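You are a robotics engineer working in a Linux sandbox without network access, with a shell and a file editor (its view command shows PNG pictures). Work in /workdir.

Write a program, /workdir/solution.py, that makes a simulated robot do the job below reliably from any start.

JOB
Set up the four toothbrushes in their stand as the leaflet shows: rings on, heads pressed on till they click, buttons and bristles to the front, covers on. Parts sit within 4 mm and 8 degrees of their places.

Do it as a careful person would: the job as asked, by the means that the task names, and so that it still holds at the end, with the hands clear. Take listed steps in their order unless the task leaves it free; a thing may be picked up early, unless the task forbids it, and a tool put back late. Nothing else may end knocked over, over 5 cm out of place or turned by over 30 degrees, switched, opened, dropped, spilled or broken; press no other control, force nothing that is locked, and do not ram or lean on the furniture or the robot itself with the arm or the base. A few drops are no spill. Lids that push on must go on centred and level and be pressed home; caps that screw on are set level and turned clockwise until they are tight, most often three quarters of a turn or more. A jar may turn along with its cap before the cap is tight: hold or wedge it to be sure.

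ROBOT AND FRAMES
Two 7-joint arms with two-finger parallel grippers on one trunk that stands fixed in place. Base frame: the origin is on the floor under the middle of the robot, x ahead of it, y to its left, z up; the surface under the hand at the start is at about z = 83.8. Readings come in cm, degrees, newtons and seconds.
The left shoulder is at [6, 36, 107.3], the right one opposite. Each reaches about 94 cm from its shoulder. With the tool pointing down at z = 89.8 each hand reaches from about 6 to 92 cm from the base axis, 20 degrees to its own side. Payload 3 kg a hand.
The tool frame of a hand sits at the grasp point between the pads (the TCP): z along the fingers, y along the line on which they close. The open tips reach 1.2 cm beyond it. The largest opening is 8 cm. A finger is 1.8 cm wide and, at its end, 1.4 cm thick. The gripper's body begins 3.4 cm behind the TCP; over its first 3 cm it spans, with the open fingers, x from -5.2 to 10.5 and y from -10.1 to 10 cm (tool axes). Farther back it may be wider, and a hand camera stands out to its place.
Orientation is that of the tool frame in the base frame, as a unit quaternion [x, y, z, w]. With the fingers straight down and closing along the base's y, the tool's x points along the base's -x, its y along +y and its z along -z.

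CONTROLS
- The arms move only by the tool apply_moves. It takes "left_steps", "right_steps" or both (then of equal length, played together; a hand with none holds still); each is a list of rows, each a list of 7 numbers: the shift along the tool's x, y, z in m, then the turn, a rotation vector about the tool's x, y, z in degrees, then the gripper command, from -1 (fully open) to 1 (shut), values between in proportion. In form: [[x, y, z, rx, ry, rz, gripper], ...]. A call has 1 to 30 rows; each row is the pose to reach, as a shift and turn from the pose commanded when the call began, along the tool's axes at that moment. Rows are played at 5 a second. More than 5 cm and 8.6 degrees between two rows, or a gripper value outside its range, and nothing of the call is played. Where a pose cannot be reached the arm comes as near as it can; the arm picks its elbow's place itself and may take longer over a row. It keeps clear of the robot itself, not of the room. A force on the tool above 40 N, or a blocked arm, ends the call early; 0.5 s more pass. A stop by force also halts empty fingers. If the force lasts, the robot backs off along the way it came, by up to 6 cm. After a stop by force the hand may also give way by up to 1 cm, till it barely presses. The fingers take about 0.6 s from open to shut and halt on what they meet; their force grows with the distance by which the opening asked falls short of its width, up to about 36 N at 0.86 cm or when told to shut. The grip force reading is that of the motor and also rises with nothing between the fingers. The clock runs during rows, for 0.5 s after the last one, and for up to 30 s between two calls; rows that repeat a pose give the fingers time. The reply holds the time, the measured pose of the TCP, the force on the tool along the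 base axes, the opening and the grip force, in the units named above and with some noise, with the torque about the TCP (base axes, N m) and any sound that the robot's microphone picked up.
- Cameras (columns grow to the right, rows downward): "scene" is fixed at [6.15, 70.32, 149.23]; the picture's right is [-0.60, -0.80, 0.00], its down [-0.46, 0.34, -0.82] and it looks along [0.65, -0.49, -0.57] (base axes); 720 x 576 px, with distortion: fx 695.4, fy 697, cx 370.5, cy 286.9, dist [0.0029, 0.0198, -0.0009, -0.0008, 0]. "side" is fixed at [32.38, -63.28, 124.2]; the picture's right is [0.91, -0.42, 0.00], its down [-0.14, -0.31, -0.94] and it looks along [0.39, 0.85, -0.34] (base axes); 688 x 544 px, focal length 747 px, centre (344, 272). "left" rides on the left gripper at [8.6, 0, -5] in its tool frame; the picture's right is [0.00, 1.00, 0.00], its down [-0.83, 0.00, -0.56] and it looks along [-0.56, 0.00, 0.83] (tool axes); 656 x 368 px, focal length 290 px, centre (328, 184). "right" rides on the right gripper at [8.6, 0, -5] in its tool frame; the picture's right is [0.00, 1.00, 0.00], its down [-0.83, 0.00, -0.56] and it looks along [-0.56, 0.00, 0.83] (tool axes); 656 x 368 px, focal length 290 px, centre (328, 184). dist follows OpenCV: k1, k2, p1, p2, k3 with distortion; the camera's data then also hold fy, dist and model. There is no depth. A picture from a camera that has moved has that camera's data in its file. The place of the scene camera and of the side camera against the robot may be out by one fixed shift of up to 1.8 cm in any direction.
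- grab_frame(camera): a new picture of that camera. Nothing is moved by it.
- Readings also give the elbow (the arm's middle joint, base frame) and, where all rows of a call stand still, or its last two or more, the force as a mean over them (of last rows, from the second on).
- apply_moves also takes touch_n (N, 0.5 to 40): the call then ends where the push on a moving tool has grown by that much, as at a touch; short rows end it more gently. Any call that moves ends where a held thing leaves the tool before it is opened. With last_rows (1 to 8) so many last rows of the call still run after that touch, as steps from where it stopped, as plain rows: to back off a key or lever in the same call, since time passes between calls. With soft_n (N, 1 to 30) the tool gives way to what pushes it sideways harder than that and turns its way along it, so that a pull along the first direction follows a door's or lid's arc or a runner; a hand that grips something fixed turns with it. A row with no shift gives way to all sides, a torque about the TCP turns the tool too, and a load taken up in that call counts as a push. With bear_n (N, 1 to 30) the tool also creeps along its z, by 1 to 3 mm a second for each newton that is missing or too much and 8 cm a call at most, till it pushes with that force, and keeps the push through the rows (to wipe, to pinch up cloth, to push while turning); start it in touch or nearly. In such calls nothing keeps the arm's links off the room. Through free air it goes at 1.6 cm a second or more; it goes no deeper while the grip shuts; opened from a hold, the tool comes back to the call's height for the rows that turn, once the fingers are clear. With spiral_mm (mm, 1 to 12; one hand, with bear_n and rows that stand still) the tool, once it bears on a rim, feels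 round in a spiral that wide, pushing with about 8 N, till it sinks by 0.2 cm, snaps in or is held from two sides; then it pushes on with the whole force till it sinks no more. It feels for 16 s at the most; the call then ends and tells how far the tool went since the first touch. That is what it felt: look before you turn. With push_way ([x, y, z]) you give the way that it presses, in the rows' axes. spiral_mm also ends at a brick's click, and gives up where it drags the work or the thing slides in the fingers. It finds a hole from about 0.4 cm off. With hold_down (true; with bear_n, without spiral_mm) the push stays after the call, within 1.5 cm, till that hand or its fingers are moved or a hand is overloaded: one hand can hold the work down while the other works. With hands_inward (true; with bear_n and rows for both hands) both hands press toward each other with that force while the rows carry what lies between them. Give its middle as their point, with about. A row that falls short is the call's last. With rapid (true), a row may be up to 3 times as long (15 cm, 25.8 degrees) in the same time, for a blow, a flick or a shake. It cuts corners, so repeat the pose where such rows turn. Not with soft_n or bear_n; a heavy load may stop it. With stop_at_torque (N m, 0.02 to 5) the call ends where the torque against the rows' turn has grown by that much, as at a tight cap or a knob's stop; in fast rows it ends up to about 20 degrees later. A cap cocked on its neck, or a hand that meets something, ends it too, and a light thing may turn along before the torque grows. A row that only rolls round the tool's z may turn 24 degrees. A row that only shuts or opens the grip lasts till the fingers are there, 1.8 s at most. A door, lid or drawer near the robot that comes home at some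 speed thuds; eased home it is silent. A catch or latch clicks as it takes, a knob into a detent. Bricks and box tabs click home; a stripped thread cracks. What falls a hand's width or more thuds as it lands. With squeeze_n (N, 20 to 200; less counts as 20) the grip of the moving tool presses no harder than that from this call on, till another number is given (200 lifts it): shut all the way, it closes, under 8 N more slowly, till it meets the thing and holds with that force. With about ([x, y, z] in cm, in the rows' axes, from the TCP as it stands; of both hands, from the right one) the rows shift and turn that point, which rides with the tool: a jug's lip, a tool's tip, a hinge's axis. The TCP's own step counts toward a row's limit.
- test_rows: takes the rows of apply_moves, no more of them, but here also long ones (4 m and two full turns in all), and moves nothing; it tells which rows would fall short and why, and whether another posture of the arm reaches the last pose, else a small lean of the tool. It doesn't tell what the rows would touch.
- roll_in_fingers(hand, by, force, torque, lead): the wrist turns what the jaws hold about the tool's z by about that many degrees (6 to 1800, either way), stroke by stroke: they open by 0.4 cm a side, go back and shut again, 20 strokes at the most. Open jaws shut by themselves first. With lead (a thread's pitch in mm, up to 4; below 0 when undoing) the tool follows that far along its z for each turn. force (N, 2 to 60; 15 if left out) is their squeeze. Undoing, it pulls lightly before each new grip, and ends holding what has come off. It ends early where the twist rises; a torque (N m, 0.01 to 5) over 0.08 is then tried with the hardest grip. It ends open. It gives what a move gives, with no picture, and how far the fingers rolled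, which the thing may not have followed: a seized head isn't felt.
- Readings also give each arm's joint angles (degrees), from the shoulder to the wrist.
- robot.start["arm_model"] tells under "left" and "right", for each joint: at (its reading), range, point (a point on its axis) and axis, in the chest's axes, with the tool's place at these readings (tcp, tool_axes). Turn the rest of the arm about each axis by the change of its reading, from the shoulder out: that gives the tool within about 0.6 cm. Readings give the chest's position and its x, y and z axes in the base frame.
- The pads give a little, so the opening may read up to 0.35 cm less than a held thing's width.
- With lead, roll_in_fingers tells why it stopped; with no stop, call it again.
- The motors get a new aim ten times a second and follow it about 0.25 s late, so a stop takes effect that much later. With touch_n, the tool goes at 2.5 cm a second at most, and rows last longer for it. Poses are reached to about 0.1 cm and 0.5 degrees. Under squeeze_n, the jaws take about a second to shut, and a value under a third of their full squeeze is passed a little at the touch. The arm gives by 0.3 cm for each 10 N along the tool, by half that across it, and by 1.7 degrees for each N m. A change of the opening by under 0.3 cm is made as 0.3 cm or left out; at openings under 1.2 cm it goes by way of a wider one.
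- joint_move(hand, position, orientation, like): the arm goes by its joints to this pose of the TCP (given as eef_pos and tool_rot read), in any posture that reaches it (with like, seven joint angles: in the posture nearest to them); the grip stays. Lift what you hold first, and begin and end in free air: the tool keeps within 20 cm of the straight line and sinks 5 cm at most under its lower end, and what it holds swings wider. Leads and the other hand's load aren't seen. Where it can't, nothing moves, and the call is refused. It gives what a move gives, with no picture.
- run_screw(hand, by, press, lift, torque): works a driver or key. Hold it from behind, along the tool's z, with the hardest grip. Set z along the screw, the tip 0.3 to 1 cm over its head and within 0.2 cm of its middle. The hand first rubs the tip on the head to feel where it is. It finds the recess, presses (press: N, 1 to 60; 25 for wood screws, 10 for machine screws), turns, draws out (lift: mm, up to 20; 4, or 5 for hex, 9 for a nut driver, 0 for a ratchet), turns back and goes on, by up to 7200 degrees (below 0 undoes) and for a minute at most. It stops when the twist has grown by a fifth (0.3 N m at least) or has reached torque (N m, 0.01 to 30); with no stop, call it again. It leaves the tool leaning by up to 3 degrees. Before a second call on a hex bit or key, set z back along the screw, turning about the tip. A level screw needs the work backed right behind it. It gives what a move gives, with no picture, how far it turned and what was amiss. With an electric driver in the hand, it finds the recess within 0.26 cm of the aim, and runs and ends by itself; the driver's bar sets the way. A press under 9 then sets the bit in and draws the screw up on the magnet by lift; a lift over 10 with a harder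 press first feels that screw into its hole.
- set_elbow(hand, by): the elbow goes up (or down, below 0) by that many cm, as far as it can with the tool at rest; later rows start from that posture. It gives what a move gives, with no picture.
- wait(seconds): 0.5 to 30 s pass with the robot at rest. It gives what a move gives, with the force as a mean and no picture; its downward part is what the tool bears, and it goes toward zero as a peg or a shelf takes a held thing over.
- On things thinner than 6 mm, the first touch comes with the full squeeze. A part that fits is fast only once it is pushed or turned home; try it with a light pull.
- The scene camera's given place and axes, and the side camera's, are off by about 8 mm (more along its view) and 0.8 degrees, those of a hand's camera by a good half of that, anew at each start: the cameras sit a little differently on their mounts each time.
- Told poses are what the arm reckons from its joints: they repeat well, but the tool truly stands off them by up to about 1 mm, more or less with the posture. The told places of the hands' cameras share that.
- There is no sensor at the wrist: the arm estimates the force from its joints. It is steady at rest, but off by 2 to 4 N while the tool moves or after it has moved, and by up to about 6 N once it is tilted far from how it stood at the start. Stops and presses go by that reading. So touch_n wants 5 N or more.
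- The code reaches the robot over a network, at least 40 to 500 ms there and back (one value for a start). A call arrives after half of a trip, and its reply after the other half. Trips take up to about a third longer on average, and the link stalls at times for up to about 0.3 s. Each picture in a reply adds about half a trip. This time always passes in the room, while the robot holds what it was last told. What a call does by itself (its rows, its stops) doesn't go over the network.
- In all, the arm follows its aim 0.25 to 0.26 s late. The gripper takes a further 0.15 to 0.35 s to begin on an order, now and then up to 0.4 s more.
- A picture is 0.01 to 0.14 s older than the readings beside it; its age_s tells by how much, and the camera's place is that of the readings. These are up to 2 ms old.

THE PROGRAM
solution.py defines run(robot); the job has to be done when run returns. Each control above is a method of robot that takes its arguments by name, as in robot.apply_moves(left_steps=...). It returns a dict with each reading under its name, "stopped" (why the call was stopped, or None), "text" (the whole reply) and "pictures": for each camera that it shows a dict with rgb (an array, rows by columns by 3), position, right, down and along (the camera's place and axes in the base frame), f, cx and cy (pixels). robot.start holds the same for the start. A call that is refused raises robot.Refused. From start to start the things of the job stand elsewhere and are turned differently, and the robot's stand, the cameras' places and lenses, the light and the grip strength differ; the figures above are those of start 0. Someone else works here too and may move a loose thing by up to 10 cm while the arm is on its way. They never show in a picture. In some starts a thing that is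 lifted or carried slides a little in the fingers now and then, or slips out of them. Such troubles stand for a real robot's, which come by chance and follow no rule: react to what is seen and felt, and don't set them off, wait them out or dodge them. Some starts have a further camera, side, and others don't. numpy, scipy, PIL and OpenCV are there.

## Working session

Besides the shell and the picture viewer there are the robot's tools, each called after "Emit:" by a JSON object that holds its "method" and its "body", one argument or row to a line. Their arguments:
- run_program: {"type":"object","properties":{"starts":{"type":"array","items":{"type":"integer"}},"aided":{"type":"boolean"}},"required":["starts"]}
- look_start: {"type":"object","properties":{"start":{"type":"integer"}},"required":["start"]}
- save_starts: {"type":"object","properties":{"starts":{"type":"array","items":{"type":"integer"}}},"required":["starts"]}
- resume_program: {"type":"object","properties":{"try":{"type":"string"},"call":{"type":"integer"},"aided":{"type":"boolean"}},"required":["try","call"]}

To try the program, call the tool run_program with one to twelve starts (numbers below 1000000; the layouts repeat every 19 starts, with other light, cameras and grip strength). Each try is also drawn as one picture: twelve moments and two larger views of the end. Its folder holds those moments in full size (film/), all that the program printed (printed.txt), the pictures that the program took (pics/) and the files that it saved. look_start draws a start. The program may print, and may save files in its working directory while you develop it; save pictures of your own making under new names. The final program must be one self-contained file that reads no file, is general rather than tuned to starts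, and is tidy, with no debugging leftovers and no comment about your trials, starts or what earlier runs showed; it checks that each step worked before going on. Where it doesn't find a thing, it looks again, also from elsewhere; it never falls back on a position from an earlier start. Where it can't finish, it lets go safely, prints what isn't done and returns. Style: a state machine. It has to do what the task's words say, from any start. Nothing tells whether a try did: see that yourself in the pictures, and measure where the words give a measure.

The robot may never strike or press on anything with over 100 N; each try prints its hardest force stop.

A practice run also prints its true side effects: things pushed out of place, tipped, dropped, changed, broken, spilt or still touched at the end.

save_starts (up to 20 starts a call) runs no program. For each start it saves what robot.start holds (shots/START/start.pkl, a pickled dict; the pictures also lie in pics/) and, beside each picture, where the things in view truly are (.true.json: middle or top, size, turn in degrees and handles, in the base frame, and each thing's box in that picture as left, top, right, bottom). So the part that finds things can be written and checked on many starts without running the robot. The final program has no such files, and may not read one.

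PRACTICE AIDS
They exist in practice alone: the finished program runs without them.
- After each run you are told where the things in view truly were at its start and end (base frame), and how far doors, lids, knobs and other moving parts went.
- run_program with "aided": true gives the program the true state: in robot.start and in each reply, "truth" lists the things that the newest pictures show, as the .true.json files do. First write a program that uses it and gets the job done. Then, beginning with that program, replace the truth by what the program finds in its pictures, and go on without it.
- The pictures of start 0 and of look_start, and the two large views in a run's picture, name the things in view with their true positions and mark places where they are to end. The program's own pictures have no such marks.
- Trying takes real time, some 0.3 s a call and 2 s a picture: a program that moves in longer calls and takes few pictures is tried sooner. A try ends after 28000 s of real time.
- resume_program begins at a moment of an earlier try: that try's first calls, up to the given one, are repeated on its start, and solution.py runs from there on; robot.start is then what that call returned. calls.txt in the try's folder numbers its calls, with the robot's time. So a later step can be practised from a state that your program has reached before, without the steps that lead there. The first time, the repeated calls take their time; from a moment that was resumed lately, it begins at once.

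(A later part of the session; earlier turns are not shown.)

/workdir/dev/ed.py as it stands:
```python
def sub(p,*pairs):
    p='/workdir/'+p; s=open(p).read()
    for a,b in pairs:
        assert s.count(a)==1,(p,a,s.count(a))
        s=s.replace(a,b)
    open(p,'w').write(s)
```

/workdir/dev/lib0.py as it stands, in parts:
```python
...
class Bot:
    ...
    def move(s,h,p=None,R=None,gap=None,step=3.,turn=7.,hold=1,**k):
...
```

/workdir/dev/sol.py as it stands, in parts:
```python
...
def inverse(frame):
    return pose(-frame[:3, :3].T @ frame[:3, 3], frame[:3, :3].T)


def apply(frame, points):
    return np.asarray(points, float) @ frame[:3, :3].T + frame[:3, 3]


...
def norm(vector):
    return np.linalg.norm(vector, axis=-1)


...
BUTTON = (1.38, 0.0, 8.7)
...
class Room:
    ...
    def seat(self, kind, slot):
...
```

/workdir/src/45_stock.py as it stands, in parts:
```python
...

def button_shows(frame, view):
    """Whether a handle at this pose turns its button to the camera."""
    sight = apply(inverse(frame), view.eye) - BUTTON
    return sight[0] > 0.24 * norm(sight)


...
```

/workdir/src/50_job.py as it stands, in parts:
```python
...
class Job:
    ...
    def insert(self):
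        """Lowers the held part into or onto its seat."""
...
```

```bash
cd /workdir; cat src/50_job.py
```

```text
# --------------------------------------------------------------------------- the job

SAFE_HEIGHT = 25.0
PARKING = (61.0, 52.0, 27.0)
# For each round of looking and each hand: x, y, azimuth and pitch of its viewpoints.
VIEWPOINTS = (
    {"left": ((63, 62, -20, 0), (64, 52, 10, 0), (66, 42, -45, 0), (67, 30, 0, -25), (66, 18, 45, 0), (66, 8, 0, 15)),
     "right": ((63, -40, 20, 0), (64, -30, -10, 0), (66, -20, 45, 0), (66, -14, 0, -22), (66, -4, -45, 0),
               (66, 2, 0, 15))},
    {"left": ((68, 66, 0, 12), (70, 52, 30, 5), (60, 40, 0, -15), (72, 32, -30, 8), (72, 20, 25, 8),
              (62, 10, -20, -10)),
     "right": ((68, -44, 0, 12), (70, -32, -30, 5), (60, -22, 0, -15), (72, -14, 30, 8), (68, -2, -25, 10),
               (60, 2, 20, -10))},
)
MOST_SETBACKS = 30
MOST_TRIES = 6
MOST_TWISTS = 25
MOST_ASKEW = 4.5


class Job:
    """The state machine. Each state is a method that returns the next state, or None at the end.

    One part:    choose > approach > grasp > carry > align > insert (> press) > let_go > verify (> twist) > choose
    A handle:    if its button didn't show from there, choose > face (> verify > twist) > choose
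    A relay:     choose > approach > grasp > carry > align > put_down > let_go > choose
    Looking:     choose > survey, examine or inspect > choose; the job ends only after an inspection
    A Setback:   any state > recover > choose, or with a part in the hand > regain > carry or leave_load
    """

    def __init__(self, robot):
        readings = dict(robot.start)
        self.robot = robot
        self.arms = [Arm(robot, side, readings) for side in ("left", "right")]
        self.room = Room()
        self.move = None
        self.way_out = None
        self.surveyed = False
        self.inspected = True
        self.setbacks = 0
        self.tries = collections.Counter()
        self.failed_ways = []
        self.unclicked = []

    def run(self):
        state = self.choose
        while state and self.setbacks <= MOST_SETBACKS + MOST_TRIES:
            try:
                state = state()
            except (Setback, self.robot.Refused) as setback:
                print(f"Setback: {setback}.")
                self.setbacks += 1
                self.surveyed = self.inspected = False
                if self.move:
                    self.tries[self.move.step] += 1
                    self.failed_ways.append(self.move.way)
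                state = self.recover
        self.finish()

    # ---- getting about

    def travel(self, arm, goal):
        path = Route(self.room, arm, goal).find()
        if path is None:
            raise Setback(f"there is no clear way for the {arm.side} hand")
        arm.follow(path)

    def park(self, arm):
        """Takes a hand out of the way; by its joints, from over everything, if there is no other way."""
        goal = tool_pose([PARKING[0], PARKING[1] * arm.sign, self.room.ground.height + PARKING[2]], 0, -12)
        if arm.twisted() or Route(self.room, arm, goal).find() is None:
            (x, y, z), top = arm.tool[:3, 3], Obstacles(self.room).top
            self.lift_clear(arm, least=top + 2 - z)
            arm.follow([pose((min(x, PARKING[0] + 5), y, max(z, top + 7)), arm.tool[:3, :3])])
            arm.untwist(shifted(goal, (-5, (y - goal[1, 3]) / 2, 4)))
        if apart(arm.tool, goal)[0] > 2:
            self.travel(arm, goal)
        if arm.twisted():
            arm.untwist(goal)

    def make_way_for(self, arm):
        for other in self.arms:
            if other is not arm or arm.twisted():
                self.park(other)

    def withdraw(self):
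        """Lifts the working hand from between things, if that is where it is."""
        way_out, self.way_out = self.way_out, None
        if way_out is not None:
            self.move.arm.follow([way_out])

    def lift_clear(self, arm, least):
        """Lifts a hand straight up, by `least` and then till it has room, as far as the arm reaches."""
        obstacles, goal = Obstacles(self.room), arm.tool
        for rise in np.arange(0.4, max(least, 0) + 6, 0.4):
            done = rise > least and obstacles.in_passing(arm, goal) > CLEARANCE
            if done or Posture(arm.shoulder, raised(arm.tool, rise)).stretch > LONGEST_STRETCH:
                break
            goal = raised(arm.tool, rise)
        arm.follow([goal])

    def look_from(self, arm, tools):
        """Views from those of the poses that the hand can get to."""
        self.make_way_for(arm)
        arm.aim_opening(8)
        for tool in tools:
            path = Route(self.room, arm, tool).find()
            if path:
                arm.follow(path)
                yield arm.look()

    def front_views(self):
        """Views of the whole stand from before it, each from another side."""
        stand, choices = self.room.stand.frame, []
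        for arm, aside, distance in itertools.product(self.arms, (0, -25, 25, -50, 50), (8, 12)):
            azimuth = yaw_of(stand) + 180 + aside
            tool = tool_pose(stand[:3, 3] + UP * (SAFE_HEIGHT + 1) - distance * heading(azimuth), azimuth, 22)
            choices.append((strain(arm, tool, 0) + abs(aside) / 25 - distance / 8, aside, arm, tool))
        used = set()
        for cost, aside, arm, tool in sorted(choices, key=lambda choice: choice[0]):
            if cost < np.inf and aside not in used:
                used.add(aside)
                yield from self.look_from(arm, [tool])

    def close_view(self, point, azimuths, pitches, distances):
        """A list with one view of a point, from the best of these directions and distances; empty if none will do."""
        obstacles, choices = Obstacles(self.room), [(np.inf, None, None)]
        for arm, azimuth, pitch, distance in itertools.product(self.arms, azimuths, pitches, distances):
            tool = tool_pose(point, azimuth, pitch) @ pose((0, 0, -distance))
            if obstacles.from_arm(arm, tool, 8) > 1:
                poorness = distance / 2 - pitch / 10 + abs(azimuth - azimuths[0]) / 20
                choices.append((poorness + strain(arm, tool, 0) + apart(arm.tool, tool)[0] / 20, arm, tool))
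        cost, arm, tool = min(choices, key=lambda choice: choice[0])
        return list(self.look_from(arm, [tool])) if cost < np.inf else []

    # ---- states: looking and planning

    def survey(self):
        """Finds the stand and all loose parts; the first time it also calibrates the cameras."""
        room, views, missing = self.room, [], []
        for viewpoints in VIEWPOINTS:
            for arm in self.arms:
                views += self.look_from(arm, [tool_pose((x, y, room.ground.height + SAFE_HEIGHT), azimuth, pitch)
                                              for x, y, azimuth, pitch in viewpoints[arm.side]])
                if not arm.calibrated:
                    points = calibrate([view for view in views if view.camera is arm.camera])
                    if points is not None:
                        arm.calibrated = True
                        room.ground.add_points(points)
            missing = take_stock(room, views)
            if not missing and all(arm.calibrated for arm in self.arms):
                break
        if "stand" in missing:
            raise Setback("the stand doesn't show")
        if missing:
            print("Not found so far:", ", ".join(missing))
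        if room.ground.backdrop is None:
            farthest = max(thing.place[0] for thing in room.things())
            room.ground.backdrop = find_backdrop(triangulate(views), room.ground.height, farthest)
        self.surveyed = True
        return self.choose if self.inspected else self.inspect

    def inspect(self):
        """Makes sure that all that has been fitted is still in its place."""
        room = self.room
        unseen = [part for part in room.parts if part.slot is not None]
        for view in itertools.islice(self.front_views(), 3 if unseen else 0):
            found = sight_fitted(room, room.stand, view, loose=2)
            if found.support < LEAST_SUPPORT:
                raise Setback("the stand is no longer where it was")
            room.shift_thing(room.stand, found.frame)
            unseen = [part for part in unseen if not in_place(room, part, view)]
            if not unseen:
                break
        if unseen:
            unseen = [part for part in unseen if part.kind != "head" or not room.fitted("cover", part.slot)]
            room.take_off(unseen)
            raise Setback(f"not in place: {', '.join(map(str, unseen))}")
        self.inspected = True
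        return self.choose

    def examine(self):
        """Finds out which way up the covers lie that have strayed."""
        for cover in self.room.loose("cover"):
            if cover.in_doubt:
                cover.in_doubt, views = False, []
                for corner in yaw_of(cover.frame) + np.arange(45, 360, 90):
                    views += self.close_view(cover.place, [corner], (10, -5, -20), (5, 9, 14, 20))
                cover.frame = sight_cover(self.room, cover, views)
        return self.choose

    def face(self):
        """Looks from the front at a fitted handle whose turn is in doubt, and goes to turn it if need be."""
        room = self.room
        handle = next(part for part in room.parts if part.kind == "handle" and part.in_doubt)
        self.tries["button", handle.slot] += 1
        handle.in_doubt = self.tries["button", handle.slot] < MOST_TRIES - 1
        azimuths = yaw_of(room.stand.frame) + np.array([180, 160, 200, 140, 220])
        for view in self.close_view(apply(handle.frame, UP * SHOULDER), azimuths, (15, 30), (6, 9, 13, 18)):
            room.shift_thing(handle, sight_fitted(room, handle, view).frame)
            room.shift_thing(handle, seek_button(room, handle, view))
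        if abs(room.askew(handle)) > MOST_ASKEW:
            self.move = move = Planner(room, self.arms, self.failed_ways).turning(handle)
            if move:
                self.make_way_for(move.arm)
                move.arm.in_hand = inverse(move.grasp)
                move.arm.aim_opening(move.opening)
                self.travel(move.arm, move.at_target(move.grip.hover))
                return self.verify
        handle.in_doubt = False
        return self.choose

    def choose(self):
        begun, self.move = self.move and self.move.relay and self.move.step, None
        if self.setbacks > MOST_SETBACKS:
            return None
        if not self.surveyed:
            return self.survey
        if any(part.in_doubt for part in self.room.parts if part.kind == "handle"):
            return self.face
        hopeless = {slot for (_, slot), count in self.tries.items() if count >= MOST_TRIES}
        steps = [(kind, slot) for kind, slot in self.room.open_steps() if slot not in hopeless]
        if not steps:
            return None if self.inspected else self.inspect
        kind = steps[0][0]
        if any(part.in_doubt for part in self.room.loose(kind)):
            return self.examine
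        slots = [begun[1]] if begun in steps else [slot for each, slot in steps if each == kind]
        self.move = Planner(self.room, self.arms, self.failed_ways).next_move(kind, slots)
        if self.move is None:
            self.tries.update({(kind, slot): MOST_TRIES / 2 for slot in slots})
            raise Setback(f"no {kind} that is still needed was found within reach")
        return self.approach

    # ---- states: taking a part to its place

    def approach(self):
        """Brings the hand over the part and looks at it from close by."""
        move, arm, part = self.move, self.move.arm, self.move.part
        self.make_way_for(arm)
        arm.aim_opening(move.opening)
        for _ in range(3):
            self.travel(arm, move.at_part(move.grip.hover))
            frame = sight_loose(self.room, part, arm.look())
            if frame is None:
                raise Setback(f"the {part} is no longer where it was")
            part.frame = frame
            if np.all(np.less(apart(arm.tool, move.at_part(move.grip.hover)), (0.8, 10))):
                return self.grasp
        raise Setback(f"the {part} doesn't show clearly")

    def grasp(self):
        move, arm, part = self.move, self.move.arm, self.move.part
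        goal = move.at_part(0)
        arm.follow([move.at_part(move.grip.hover)])
        self.way_out = arm.tool
        if not arm.lower_to(goal, 6, 0.3):
            raise Setback(f"the fingers met something on their way down to the {part}")
        in_hand = inverse(raised(goal, arm.tool[2, 3] - goal[2, 3])) @ goal @ move.in_hand(part.frame)
        arm.shut()
        widest = move.opening - 0.5 if fallen(part.frame) else move.grip.width + 0.25
        if not move.grip.width - 0.25 < arm.gap < widest:
            raise Setback(f"the fingers didn't close on the {part} as they should")
        self.room.parts.remove(part)
        arm.load, arm.in_hand, self.way_out = part, in_hand, None
        arm.follow([raised(arm.tool, 1.0 if fallen(part.frame) else move.grip.lift)])
        return self.carry

    def carry(self):
        self.travel(self.move.arm, self.move.before_target())
        return self.align

    def align(self):
        """Looks at the held part and its seat together, and brings the one over the other."""
        move, arm, room = self.move, self.move.arm, self.room
        for _ in range(4):
            view = arm.look()
            held = sight_held(room, arm, view)
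            if held.support > LEAST_SUPPORT:
                arm.in_hand = inverse(view.tool) @ held.frame
            elif not fallen(move.part.frame):
                raise Setback(f"the {move.part} doesn't show in the fingers")
            if not move.relay:
                view.load = arm.held_body()
                self.sight_seat(view)
            if np.all(np.less(apart(view.tool @ arm.in_hand, move.before_target() @ arm.in_hand), (0.5, 5))):
                arm.follow([move.over_target()])
                self.way_out = move.at_target(move.grip.hover)
                return self.put_down if move.relay else self.insert
            arm.follow([move.before_target()])
        raise Setback(f"the {move.part} can't be brought over its place")

    def sight_seat(self, view):
        move, room = self.move, self.room
        base, seat = room.base(*move.step), room.seat(*move.step)
        found = sight_fitted(room, base, view)
        if found.support < 0.5:
            found = max(found, sight_fitted(room, base, view, loose=3), key=lambda each: each.support)
        if found.support < LEAST_SUPPORT:
            raise Setback(f"the {base} is no longer where it was")
        seen = levelled(found.frame @ inverse(base.frame) @ seat, move.grip.entry)
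        room.shift_thing(base, found.frame)
        turned = wrap(yaw_of(room.seat(*move.step)) - yaw_of(move.target), 360 / len(move.grip.spins))
        move.target = upright(seen[:3, 3], yaw_of(move.target) + turned * (move.part.kind != "ring"))

    def put_down(self):
        if not self.move.arm.lower_to(self.move.at_target(-0.5), 5, 1.0):
            raise Setback(f"the {self.move.part} met something above the counter")
        return self.let_go

    def insert(self):
        """Lowers the held part into or onto its seat."""
        move, arm, grip = self.move, self.move.arm, self.move.grip
        seen, line_of_sight = move.target, heading(bearing(arm.tool[:3, 1]) - 90)
        for beside in (0.0, -0.25, 0.25):  # along its line of sight the camera judges least well
            if beside and move.part.kind == "handle":
                arm.feel_round()
                move.target = shifted(move.target, (arm.tool - move.at_target(0))[:3, 3] * [1, 1, 0])
            elif beside:
                move.target, height = shifted(seen, beside * line_of_sight), (arm.tool - move.at_target(0))[2, 3]
                arm.follow([raised(arm.tool, 0.5), move.at_target(height + 0.5)])
            if arm.lower_to(move.at_target(-grip.beyond), 6, grip.beyond + grip.slack):
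                if move.part.kind == "handle" and (move.at_target(0) - arm.tool)[2, 3] > 0.45:
                    raise Setback(f"the {move.part} didn't meet the floor of its hole")
                return self.press if move.part.kind == "head" else self.let_go
        raise Setback(f"the {move.part} didn't go down to its seat")

    def press(self):
        """Presses a head on till it clicks."""
        move = self.move
        if not any("snap" in move.arm.press_towards(move.at_target(-1.8), force) for force in (30, 36, 39)):
            self.unclicked.append(move.part)
        return self.let_go

    def let_go(self):
        move, arm, part = self.move, self.move.arm, self.move.part
        was_fallen, part.frame = fallen(part.frame), move.target.copy()
        part.in_doubt = was_fallen and part.kind == "cover" or part.kind == "handle" and not move.relay
        if not move.relay:
            part.frame[2, 3], part.slot = self.room.seat(*move.step)[2, 3], move.slot
        self.room.parts.append(part)
        self.inspected = self.inspected and move.relay
        self.surveyed = self.surveyed and not was_fallen
        arm.open_to(move.grip.opening if was_fallen else move.grip.release)
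        self.withdraw()
        return self.choose if move.relay else self.verify

    def verify(self):
        """Looks whether the part is in its place and faces the front."""
        move, part, room = self.move, self.move.part, self.room
        view = move.arm.look()
        found = sight_fitted(room, part, view)
        if not borne_out(found, part):
            raise Setback(f"the {part} doesn't show in its place")
        room.shift_thing(part, found.frame)
        judged = part.kind == "handle" and button_shows(room.seat(*move.step), view)
        if judged:
            room.shift_thing(part, seek_button(room, part, view))
        askew = part.kind in ("handle", "head") and abs(room.askew(part)) > MOST_ASKEW
        if askew and abs(room.askew_brush(move.slot)) > 1.5 and move.twists < MOST_TWISTS:
            return self.twist
        part.in_doubt = part.in_doubt and not judged
        return self.choose

    def twist(self):
        """Turns a brush in its hole towards the front, as far as the hand can in one stroke."""
        move, arm, room = self.move, self.move.arm, self.room
        handle, obstacles = room.fitted("handle", move.slot), Obstacles(room, move.part)
        move.twists += 1
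        move.target[:2, 3] = move.part.frame[:2, 3]
        for share, before in itertools.product((1.0, 0.6, 0.3), (0.5, 0.0, 1.0)):
            stroke = share * np.clip(-room.askew_brush(move.slot), -30, 30)
            lead = -before * stroke if move.part is handle else wrap(yaw_of(move.part.frame) - yaw_of(move.target))
            first, last = move.at_target(0, lead), move.at_target(0, lead + stroke)
            tools = [raised(tool, rise) for tool in (first, last) for rise in (0, move.grip.hover)]
            if all(Posture(arm.shoulder, tool).possible and obstacles.from_arm(arm, tool, move.grip.release) > 0.1
                   for tool in tools):
                break
        else:
            self.failed_ways.append(move.way)
            return self.choose
        arm.follow([raised(first, move.grip.hover)])
        self.way_out = arm.tool
        if not arm.lower_to(first, 6, 0.3):
            raise Setback(f"the fingers met something on their way down to the {move.part}")
        arm.shut()
        arm.follow([last])
        room.shift_thing(handle, spun(handle.frame, stroke))
        self.way_out = move.at_target(move.grip.hover)
        arm.open_to(move.grip.release)
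        self.withdraw()
        return self.verify

    # ---- states: getting over a setback

    def recover(self):
        """Gets the hand free. Everything is looked at again once it is empty."""
        if self.move:
            arm = self.move.arm
            if arm.load:
                return self.regain
            arm.open_to(max(arm.span, self.move.grip.release))
            self.way_out = None
            self.lift_clear(arm, least=self.move.grip.hover / 2)
        return self.choose

    def regain(self):
        """Finds out how the part sits in the fingers now, and goes on with it or puts it down."""
        move, arm = self.move, self.move.arm
        found = sight_held(self.room, arm, arm.look(), slid=True)
        if found.support > LEAST_SUPPORT:
            arm.in_hand = inverse(arm.tool) @ found.frame
        elif self.tries[move.step] > 1:
            return self.leave_load
        self.way_out = None
        self.lift_clear(arm, least=0)
        to_seat = not move.relay and self.tries[move.step] % 3 != 0 and self.setbacks <= MOST_SETBACKS
        onward = Planner(self.room, self.arms, self.failed_ways).onward(move, to_seat)
        if onward is None or self.tries[move.step] > MOST_TRIES + 1:
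            return self.leave_load
        self.move = onward
        return self.carry

    def leave_load(self):
        """Lowers the held part onto whatever is under it and lets go of it there."""
        arm = self.move.arm
        shape, frame = arm.held_body()
        height = apply(frame, shape.corners)[:, 2].min() - self.room.ground.height
        arm.feel_towards(raised(arm.tool, -height - 0.3), 5)
        arm.open_to(self.move.grip.opening)
        return self.recover

    def finish(self):
        steps = [functools.partial(self.park, arm) for arm in self.arms]
        if self.move:
            steps[:0] = [self.leave_load, self.recover] if self.move.arm.load else [self.recover]
        for step in steps:
            try:
                step()
            except (Setback, self.robot.Refused) as setback:
                print(f"While clearing away: {setback}.")
        faults = [f"Not done: the {kind} of brush {slot + 1} from the left {fault}."
                  for kind in KINDS for slot in SLOTS if (fault := self.fault_of(self.room.fitted(kind, slot)))]
        print("\n".join(faults) or "All four brushes are set up.")

    def fault_of(self, part):
        if part is None:
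            return "isn't fitted"
        if part in self.unclicked:
            return "didn't click"
        if part.kind in ("handle", "head") and abs(self.room.askew(part)) > 8:
            return "doesn't face the front"
        return None


def run(robot):
    Job(robot).run()
```

```bash
cd /workdir; export OMP_NUM_THREADS=1; cp -r src dev/src_ctx12a; python3 - <<'E'
import sys; sys.path.insert(0,'dev')
from ed import sub
sub('src/45_stock.py',('''def button_shows(frame, view):
    """Whether a handle at this pose turns its button to the camera."""
    sight = apply(inverse(frame), view.eye) - BUTTON
    return sight[0] > 0.24 * norm(sight)
''','''def button_shows(frame, view, plainly=False):
    """Whether a handle at this pose turns its button to the camera."""
    sight = apply(inverse(frame), view.eye) - BUTTON
    return sight[0] > (0.37 if plainly else 0.24) * norm(sight)
'''))
sub('src/50_job.py',('''button_shows(room.seat(*move.step), view)''','''button_shows(room.seat(*move.step), view, plainly=True)'''))
E
cat dev/build.py; cat dev/wrongyaw.py; cat dev/hook.py; python3 dev/build.py dev/hook.py dev/wrongyaw.py
```

```text
import glob,sys
src=''.join(open(f).read() for f in sorted(glob.glob('/workdir/src/*.py')))
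open('/workdir/dev/sol.py','w').write(src)
if len(sys.argv)>1:
    open('/workdir/solution.py','w').write(src+''.join('\n\n'+open(f).read() for f in sys.argv[1:] if f!='final'))
# dev: spoil the handles' turn after the first survey, and stop after the handles
_survey4 = Job.survey; _DONE = []
def _survey5(self):
    r = _survey4(self)
    if not _DONE:
        _DONE.append(1)
        for part, by in zip(sorted(self.room.loose("handle"), key=lambda p: p.colour), (40, -75, 180, 120)):
            part.frame = spun(part.frame, by)
    return r
Job.survey = _survey5
_approach = Job.approach
Job.approach = lambda self: None if self.move.part.kind != "handle" else _approach(self)
# ---- dev hook
import pickle as _pk, time as _time, copy as _copy
np.set_printoptions(precision=2, suppress=True, linewidth=200)
_LOG = []; _T = {"truth": [], "job": None, "state": ""}; _F = open("dev.txt", "w")
def _say(*a):
    print(*a, file=_F, flush=True)
def lean_of(frame): return math.degrees(math.acos(np.clip(frame[2, 2], -1.0, 1.0)))
def _tframe(t): return upright([t['centre'][0], t['centre'][1], t['foot_top_z'][0]], t['yaw'] - 90)
def _true(kind, frame, colour=None):
    c = [t for t in _T["truth"] if kind in t['name'] and (kind not in ("handle", "ring") or colour in t['name'])]
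    c = [t for t in c if norm(_tframe(t)[:3, 3] - frame[:3, 3]) < 4 or kind in ("handle", "ring", "stand")]
    return min(c, key=lambda t: norm(_tframe(t)[:3, 3] - frame[:3, 3])) if c else None
def _err(thing, frame, shape=None):
    t = _true(thing.kind, frame, thing.colour)
    if not t: return ""
    mid = apply(frame, [0, 0, thing.shape.middle[2]])
    return f"err {mid - t['centre']} {wrap(yaw_of(frame) - t['yaw'] + 90, {'cover': 90, 'ring': 1e-3}.get(thing.kind, 360)):.0f} lean {lean_of(frame):.1f}/{t['tilt']}"
def _snapshot(job):
    r = job.room
    return dict(things=[(t.kind, t.colour, None if t.frame is None else t.frame.copy(), t.slot) for t in r.things()], counter=r.ground.height,
                loads={a.side: (a.load.kind, a.load.colour, a.in_hand.copy()) for a in job.arms if a.load})
def _look(self):
    reply = self.robot.grab_frame(camera=self.side); _T["truth"] = reply.get("truth", [])
    pic = reply["pictures"][self.side]
    _LOG.append(dict(picture=pic, side=self.side, tool=self.tool, gap=self.gap, state=_T["state"], truth=_T["truth"], time=self.readings["time"], **_snapshot(_T["job"])))
    return View(pic, self.camera, self.tool, self.gap, self.held_body())
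Arm.look = _look
_play = Arm.play
def _play2(self, poses, **o):
    try:
        return _play(self, poses, **o)
    finally:
        r = self.readings; e = apart(self.tool, poses[-1])
        for k in [k for k in r if "out of reach" in k or "clear" in k]:
            _say("      REACH", k[:5], r.pop(k), r[self.side + "_joint angles"], r[self.side + "_elbow"])
        if o and "squeeze_n" not in o or r["stopped"] or r["heard"] or e[0] > 0.5 and len(poses) != 29:
            _say(f"      play t={r['time']} {o} n={len(poses)} at {self.tool[:3,3]} left {self.tool[:3,3]-poses[-1][:3,3]} F {np.array(r[self.side + '_ft_force'])} gap {self.gap} heard '{r['heard']}' {(r['stopped'] or '').replace('stopped in ', '').replace('the force on the tool changed by as much as was asked', 'TOUCH').split(';')[0][:90]}")
Arm.play = _play2
def _wrap(name, show):
    f = globals()[name]
    def g(*a, **k):
        r = f(*a, **k); _say(f"    {name} #{len(_LOG)-1}", show(r, *a)); return r
    globals()[name] = g
_untwist = Arm.untwist
def _untwist2(self, goal):
    _say("    UNTWIST", self.side, self.tool[:3, 3], self.readings[self.side + "_joint angles"]); _untwist(self, goal); _say("      ->", self.tool[:3, 3], self.readings[self.side + "_joint angles"])
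Arm.untwist = _untwist2
_wrap("sight_loose", lambda r, room, part, view: f"{part} " + ("None" if r is None else f"d {r[:3,3]-part.frame[:3,3]} {wrap(yaw_of(r)-yaw_of(part.frame)):.0f} {_err(part, r)}"))
_wrap("sight_fitted", lambda r, room, th, *a: f"{th} s {r.support:.2f}/{r.count} own {r.support_of(th.colour):.2f} b {r.support_of('button'):.2f} d {r.frame[:3,3]-th.frame[:3,3]} {wrap(yaw_of(r.frame)-yaw_of(th.frame)):.0f} {_err(th, r.frame)}")
_wrap("sight_held", lambda r, room, arm, *a: f"{arm.load} s {r.support:.2f}/{r.count} d {r.frame[:3,3]-arm.held_body()[1][:3,3]} {turn_vector(r.frame@inverse(arm.held_body()[1]))} {_err(arm.load, r.frame)}")
_wrap("take_stock", lambda r, room, *a: f"missing {r} " + " ".join(f"{t.kind[:2]}{t.frame[:3,3].round(1)}{yaw_of(footing(t.kind, t.frame))%360:.0f}{'F' * int(fallen(t.frame))}{'?' * int(t.in_doubt)}" for t in room.things() if t.slot is None and (fallen(t.frame) or t.in_doubt or len(_LOG) < 30 or t.kind == room.open_steps()[0][0]))
    + " TRUE " + " ".join({f"{t['name'].split()[-1]}{np.round(t['centre'], 1)}/{t['tilt']}" for l in _LOG[-12:] for t in l["truth"] if t['tilt'] > 8}))
_wrap("seek_button", lambda r, room, th, v: f"{th} turn {wrap(yaw_of(r)-yaw_of(th.frame)):.0f} askew {wrap(yaw_of(r)-yaw_of(room.stand.frame)):.0f} {_err(th, r)}")
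_wrap("sight_cover", lambda r, room, th, views: f"{len(views)} views {r[:3,3]} axis {r[:3,2]} {_err(th, r)}")
_CP = {}
def _checkpoint(job):
    r = job.room
    _CP[_T["calls"]] = dict(time=job.arms[0].readings["time"], snap=_snapshot(job), ground=dict(vars(r.ground)), backdrop=r.ground.backdrop, colours=r.colours,
        posts=[(s.corners[:, :2].max().round(3), s.corners[:, 2].max().round(3), f) for s, f in r.posts], cams={a.side: (a.camera.error, a.camera.gain) for a in job.arms},
        readings={k: v for k, v in job.arms[0].readings.items() if k not in ("pictures", "truth")}, grips={a.side: a.grip for a in job.arms})
    _pk.dump(_CP, open("cp.pkl", "wb"))
def _restore(job):
    import glob
    name, call = open("/workdir/dev/resume.txt").read().split(); _T["calls"] = int(call)
    c = _pk.load(open(f"/workdir/runs/{name}/cp.pkl", "rb"))[int(call)]; r = job.room
    r.ground.backdrop, r.colours = c["backdrop"], c["colours"]; vars(r.ground).update(c["ground"])
    r.posts = [(post_shape(float(a), float(b)), f) for a, b, f in c["posts"]]
    for k, col, f, s in c["snap"]["things"]:
        if k == "stand": r.stand = Thing(k, col, f)
        else: r.parts.append(Thing(k, col, f, s))
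    for a in job.arms:
        a.camera.error, a.camera.gain = c["cams"][a.side]; a.calibrated = True; a.grip = c["grips"][a.side]
class _Robot:
    def __init__(self, robot):
        self._r = robot; self.Refused = robot.Refused; self.start = robot.start
        if robot.start.get("time", 1) > 0:
            name, call = open("/workdir/dev/resume.txt").read().split()
            self.start = _pk.load(open(f"/workdir/runs/{name}/cp.pkl", "rb"))[int(call)]["readings"]
    def __getattr__(self, name):
        def f(**k):
            _T["calls"] += 1
            return getattr(self._r, name)(**k)
        return f
_T["calls"] = 0
_survey = Job.survey
def _survey2(self):
    if self.room.stand is None and self.robot.start["time"] > 0 and not _LOG:
        _restore(self); self.surveyed = True; self.inspected = False; return self.choose
    return _survey(self)
Job.survey = _survey2
def _state(name):
    f = getattr(Job, name)
    def g(self):
        _T["job"] = self; _T["state"] = name; m = self.move
        if name == "choose" and self.surveyed: _checkpoint(self)
        if name == "approach":
            side = bearing(m.grasp[:3, 1]) - 90
            _say(f"== call {_T['calls']} t={m.arm.readings['time']:.0f} cpu={_time.process_time():.0f} {m.part} at {m.part.frame[:3,3]} -> {m.slot} {m.target[:3,3] if m.relay else ''} {m.arm.side} side {wrap(m.way[2]-180):.0f} pitch {m.way[3]} {f'FALLEN obl {m.oblique} to lean {lean_of(m.target):.0f} ' * int(fallen(m.part.frame))}cost {m.cost:.1f}")
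        elif name not in ("choose", "grasp", "carry", "align", "let_go", "verify", "insert", "press") and not name.startswith("fit_"): _say("  " + name)
        try:
            return f(self)
        except Exception as e:
            _say("  !!", name, repr(e)); raise
    setattr(Job, name, g)
for _n in [n for n in vars(Job) if n in ("survey", "choose", "approach", "grasp", "carry", "align", "put_down", "let_go", "verify", "inspect", "recover", "regain", "twist", "face", "leave_load", "insert", "press", "examine") or n.startswith("fit_")]: _state(_n)
_run = run
def run(robot):
    try:
        _run(_Robot(robot))
    finally:
        j = _T["job"]
        _pk.dump(dict(log=_LOG, cams={a.side: (a.camera.error, a.camera.gain) for a in j.arms}, bare=j.room.ground.points, ground=dict(vars(j.room.ground)), backdrop=j.room.ground.backdrop), open("log.pkl", "wb"))
        _say(f"end t={j.arms[0].readings['time']:.0f} cpu={_time.process_time():.0f} pics={len(_LOG)} setbacks={j.setbacks}")

MOST_SETBACKS = 8
```

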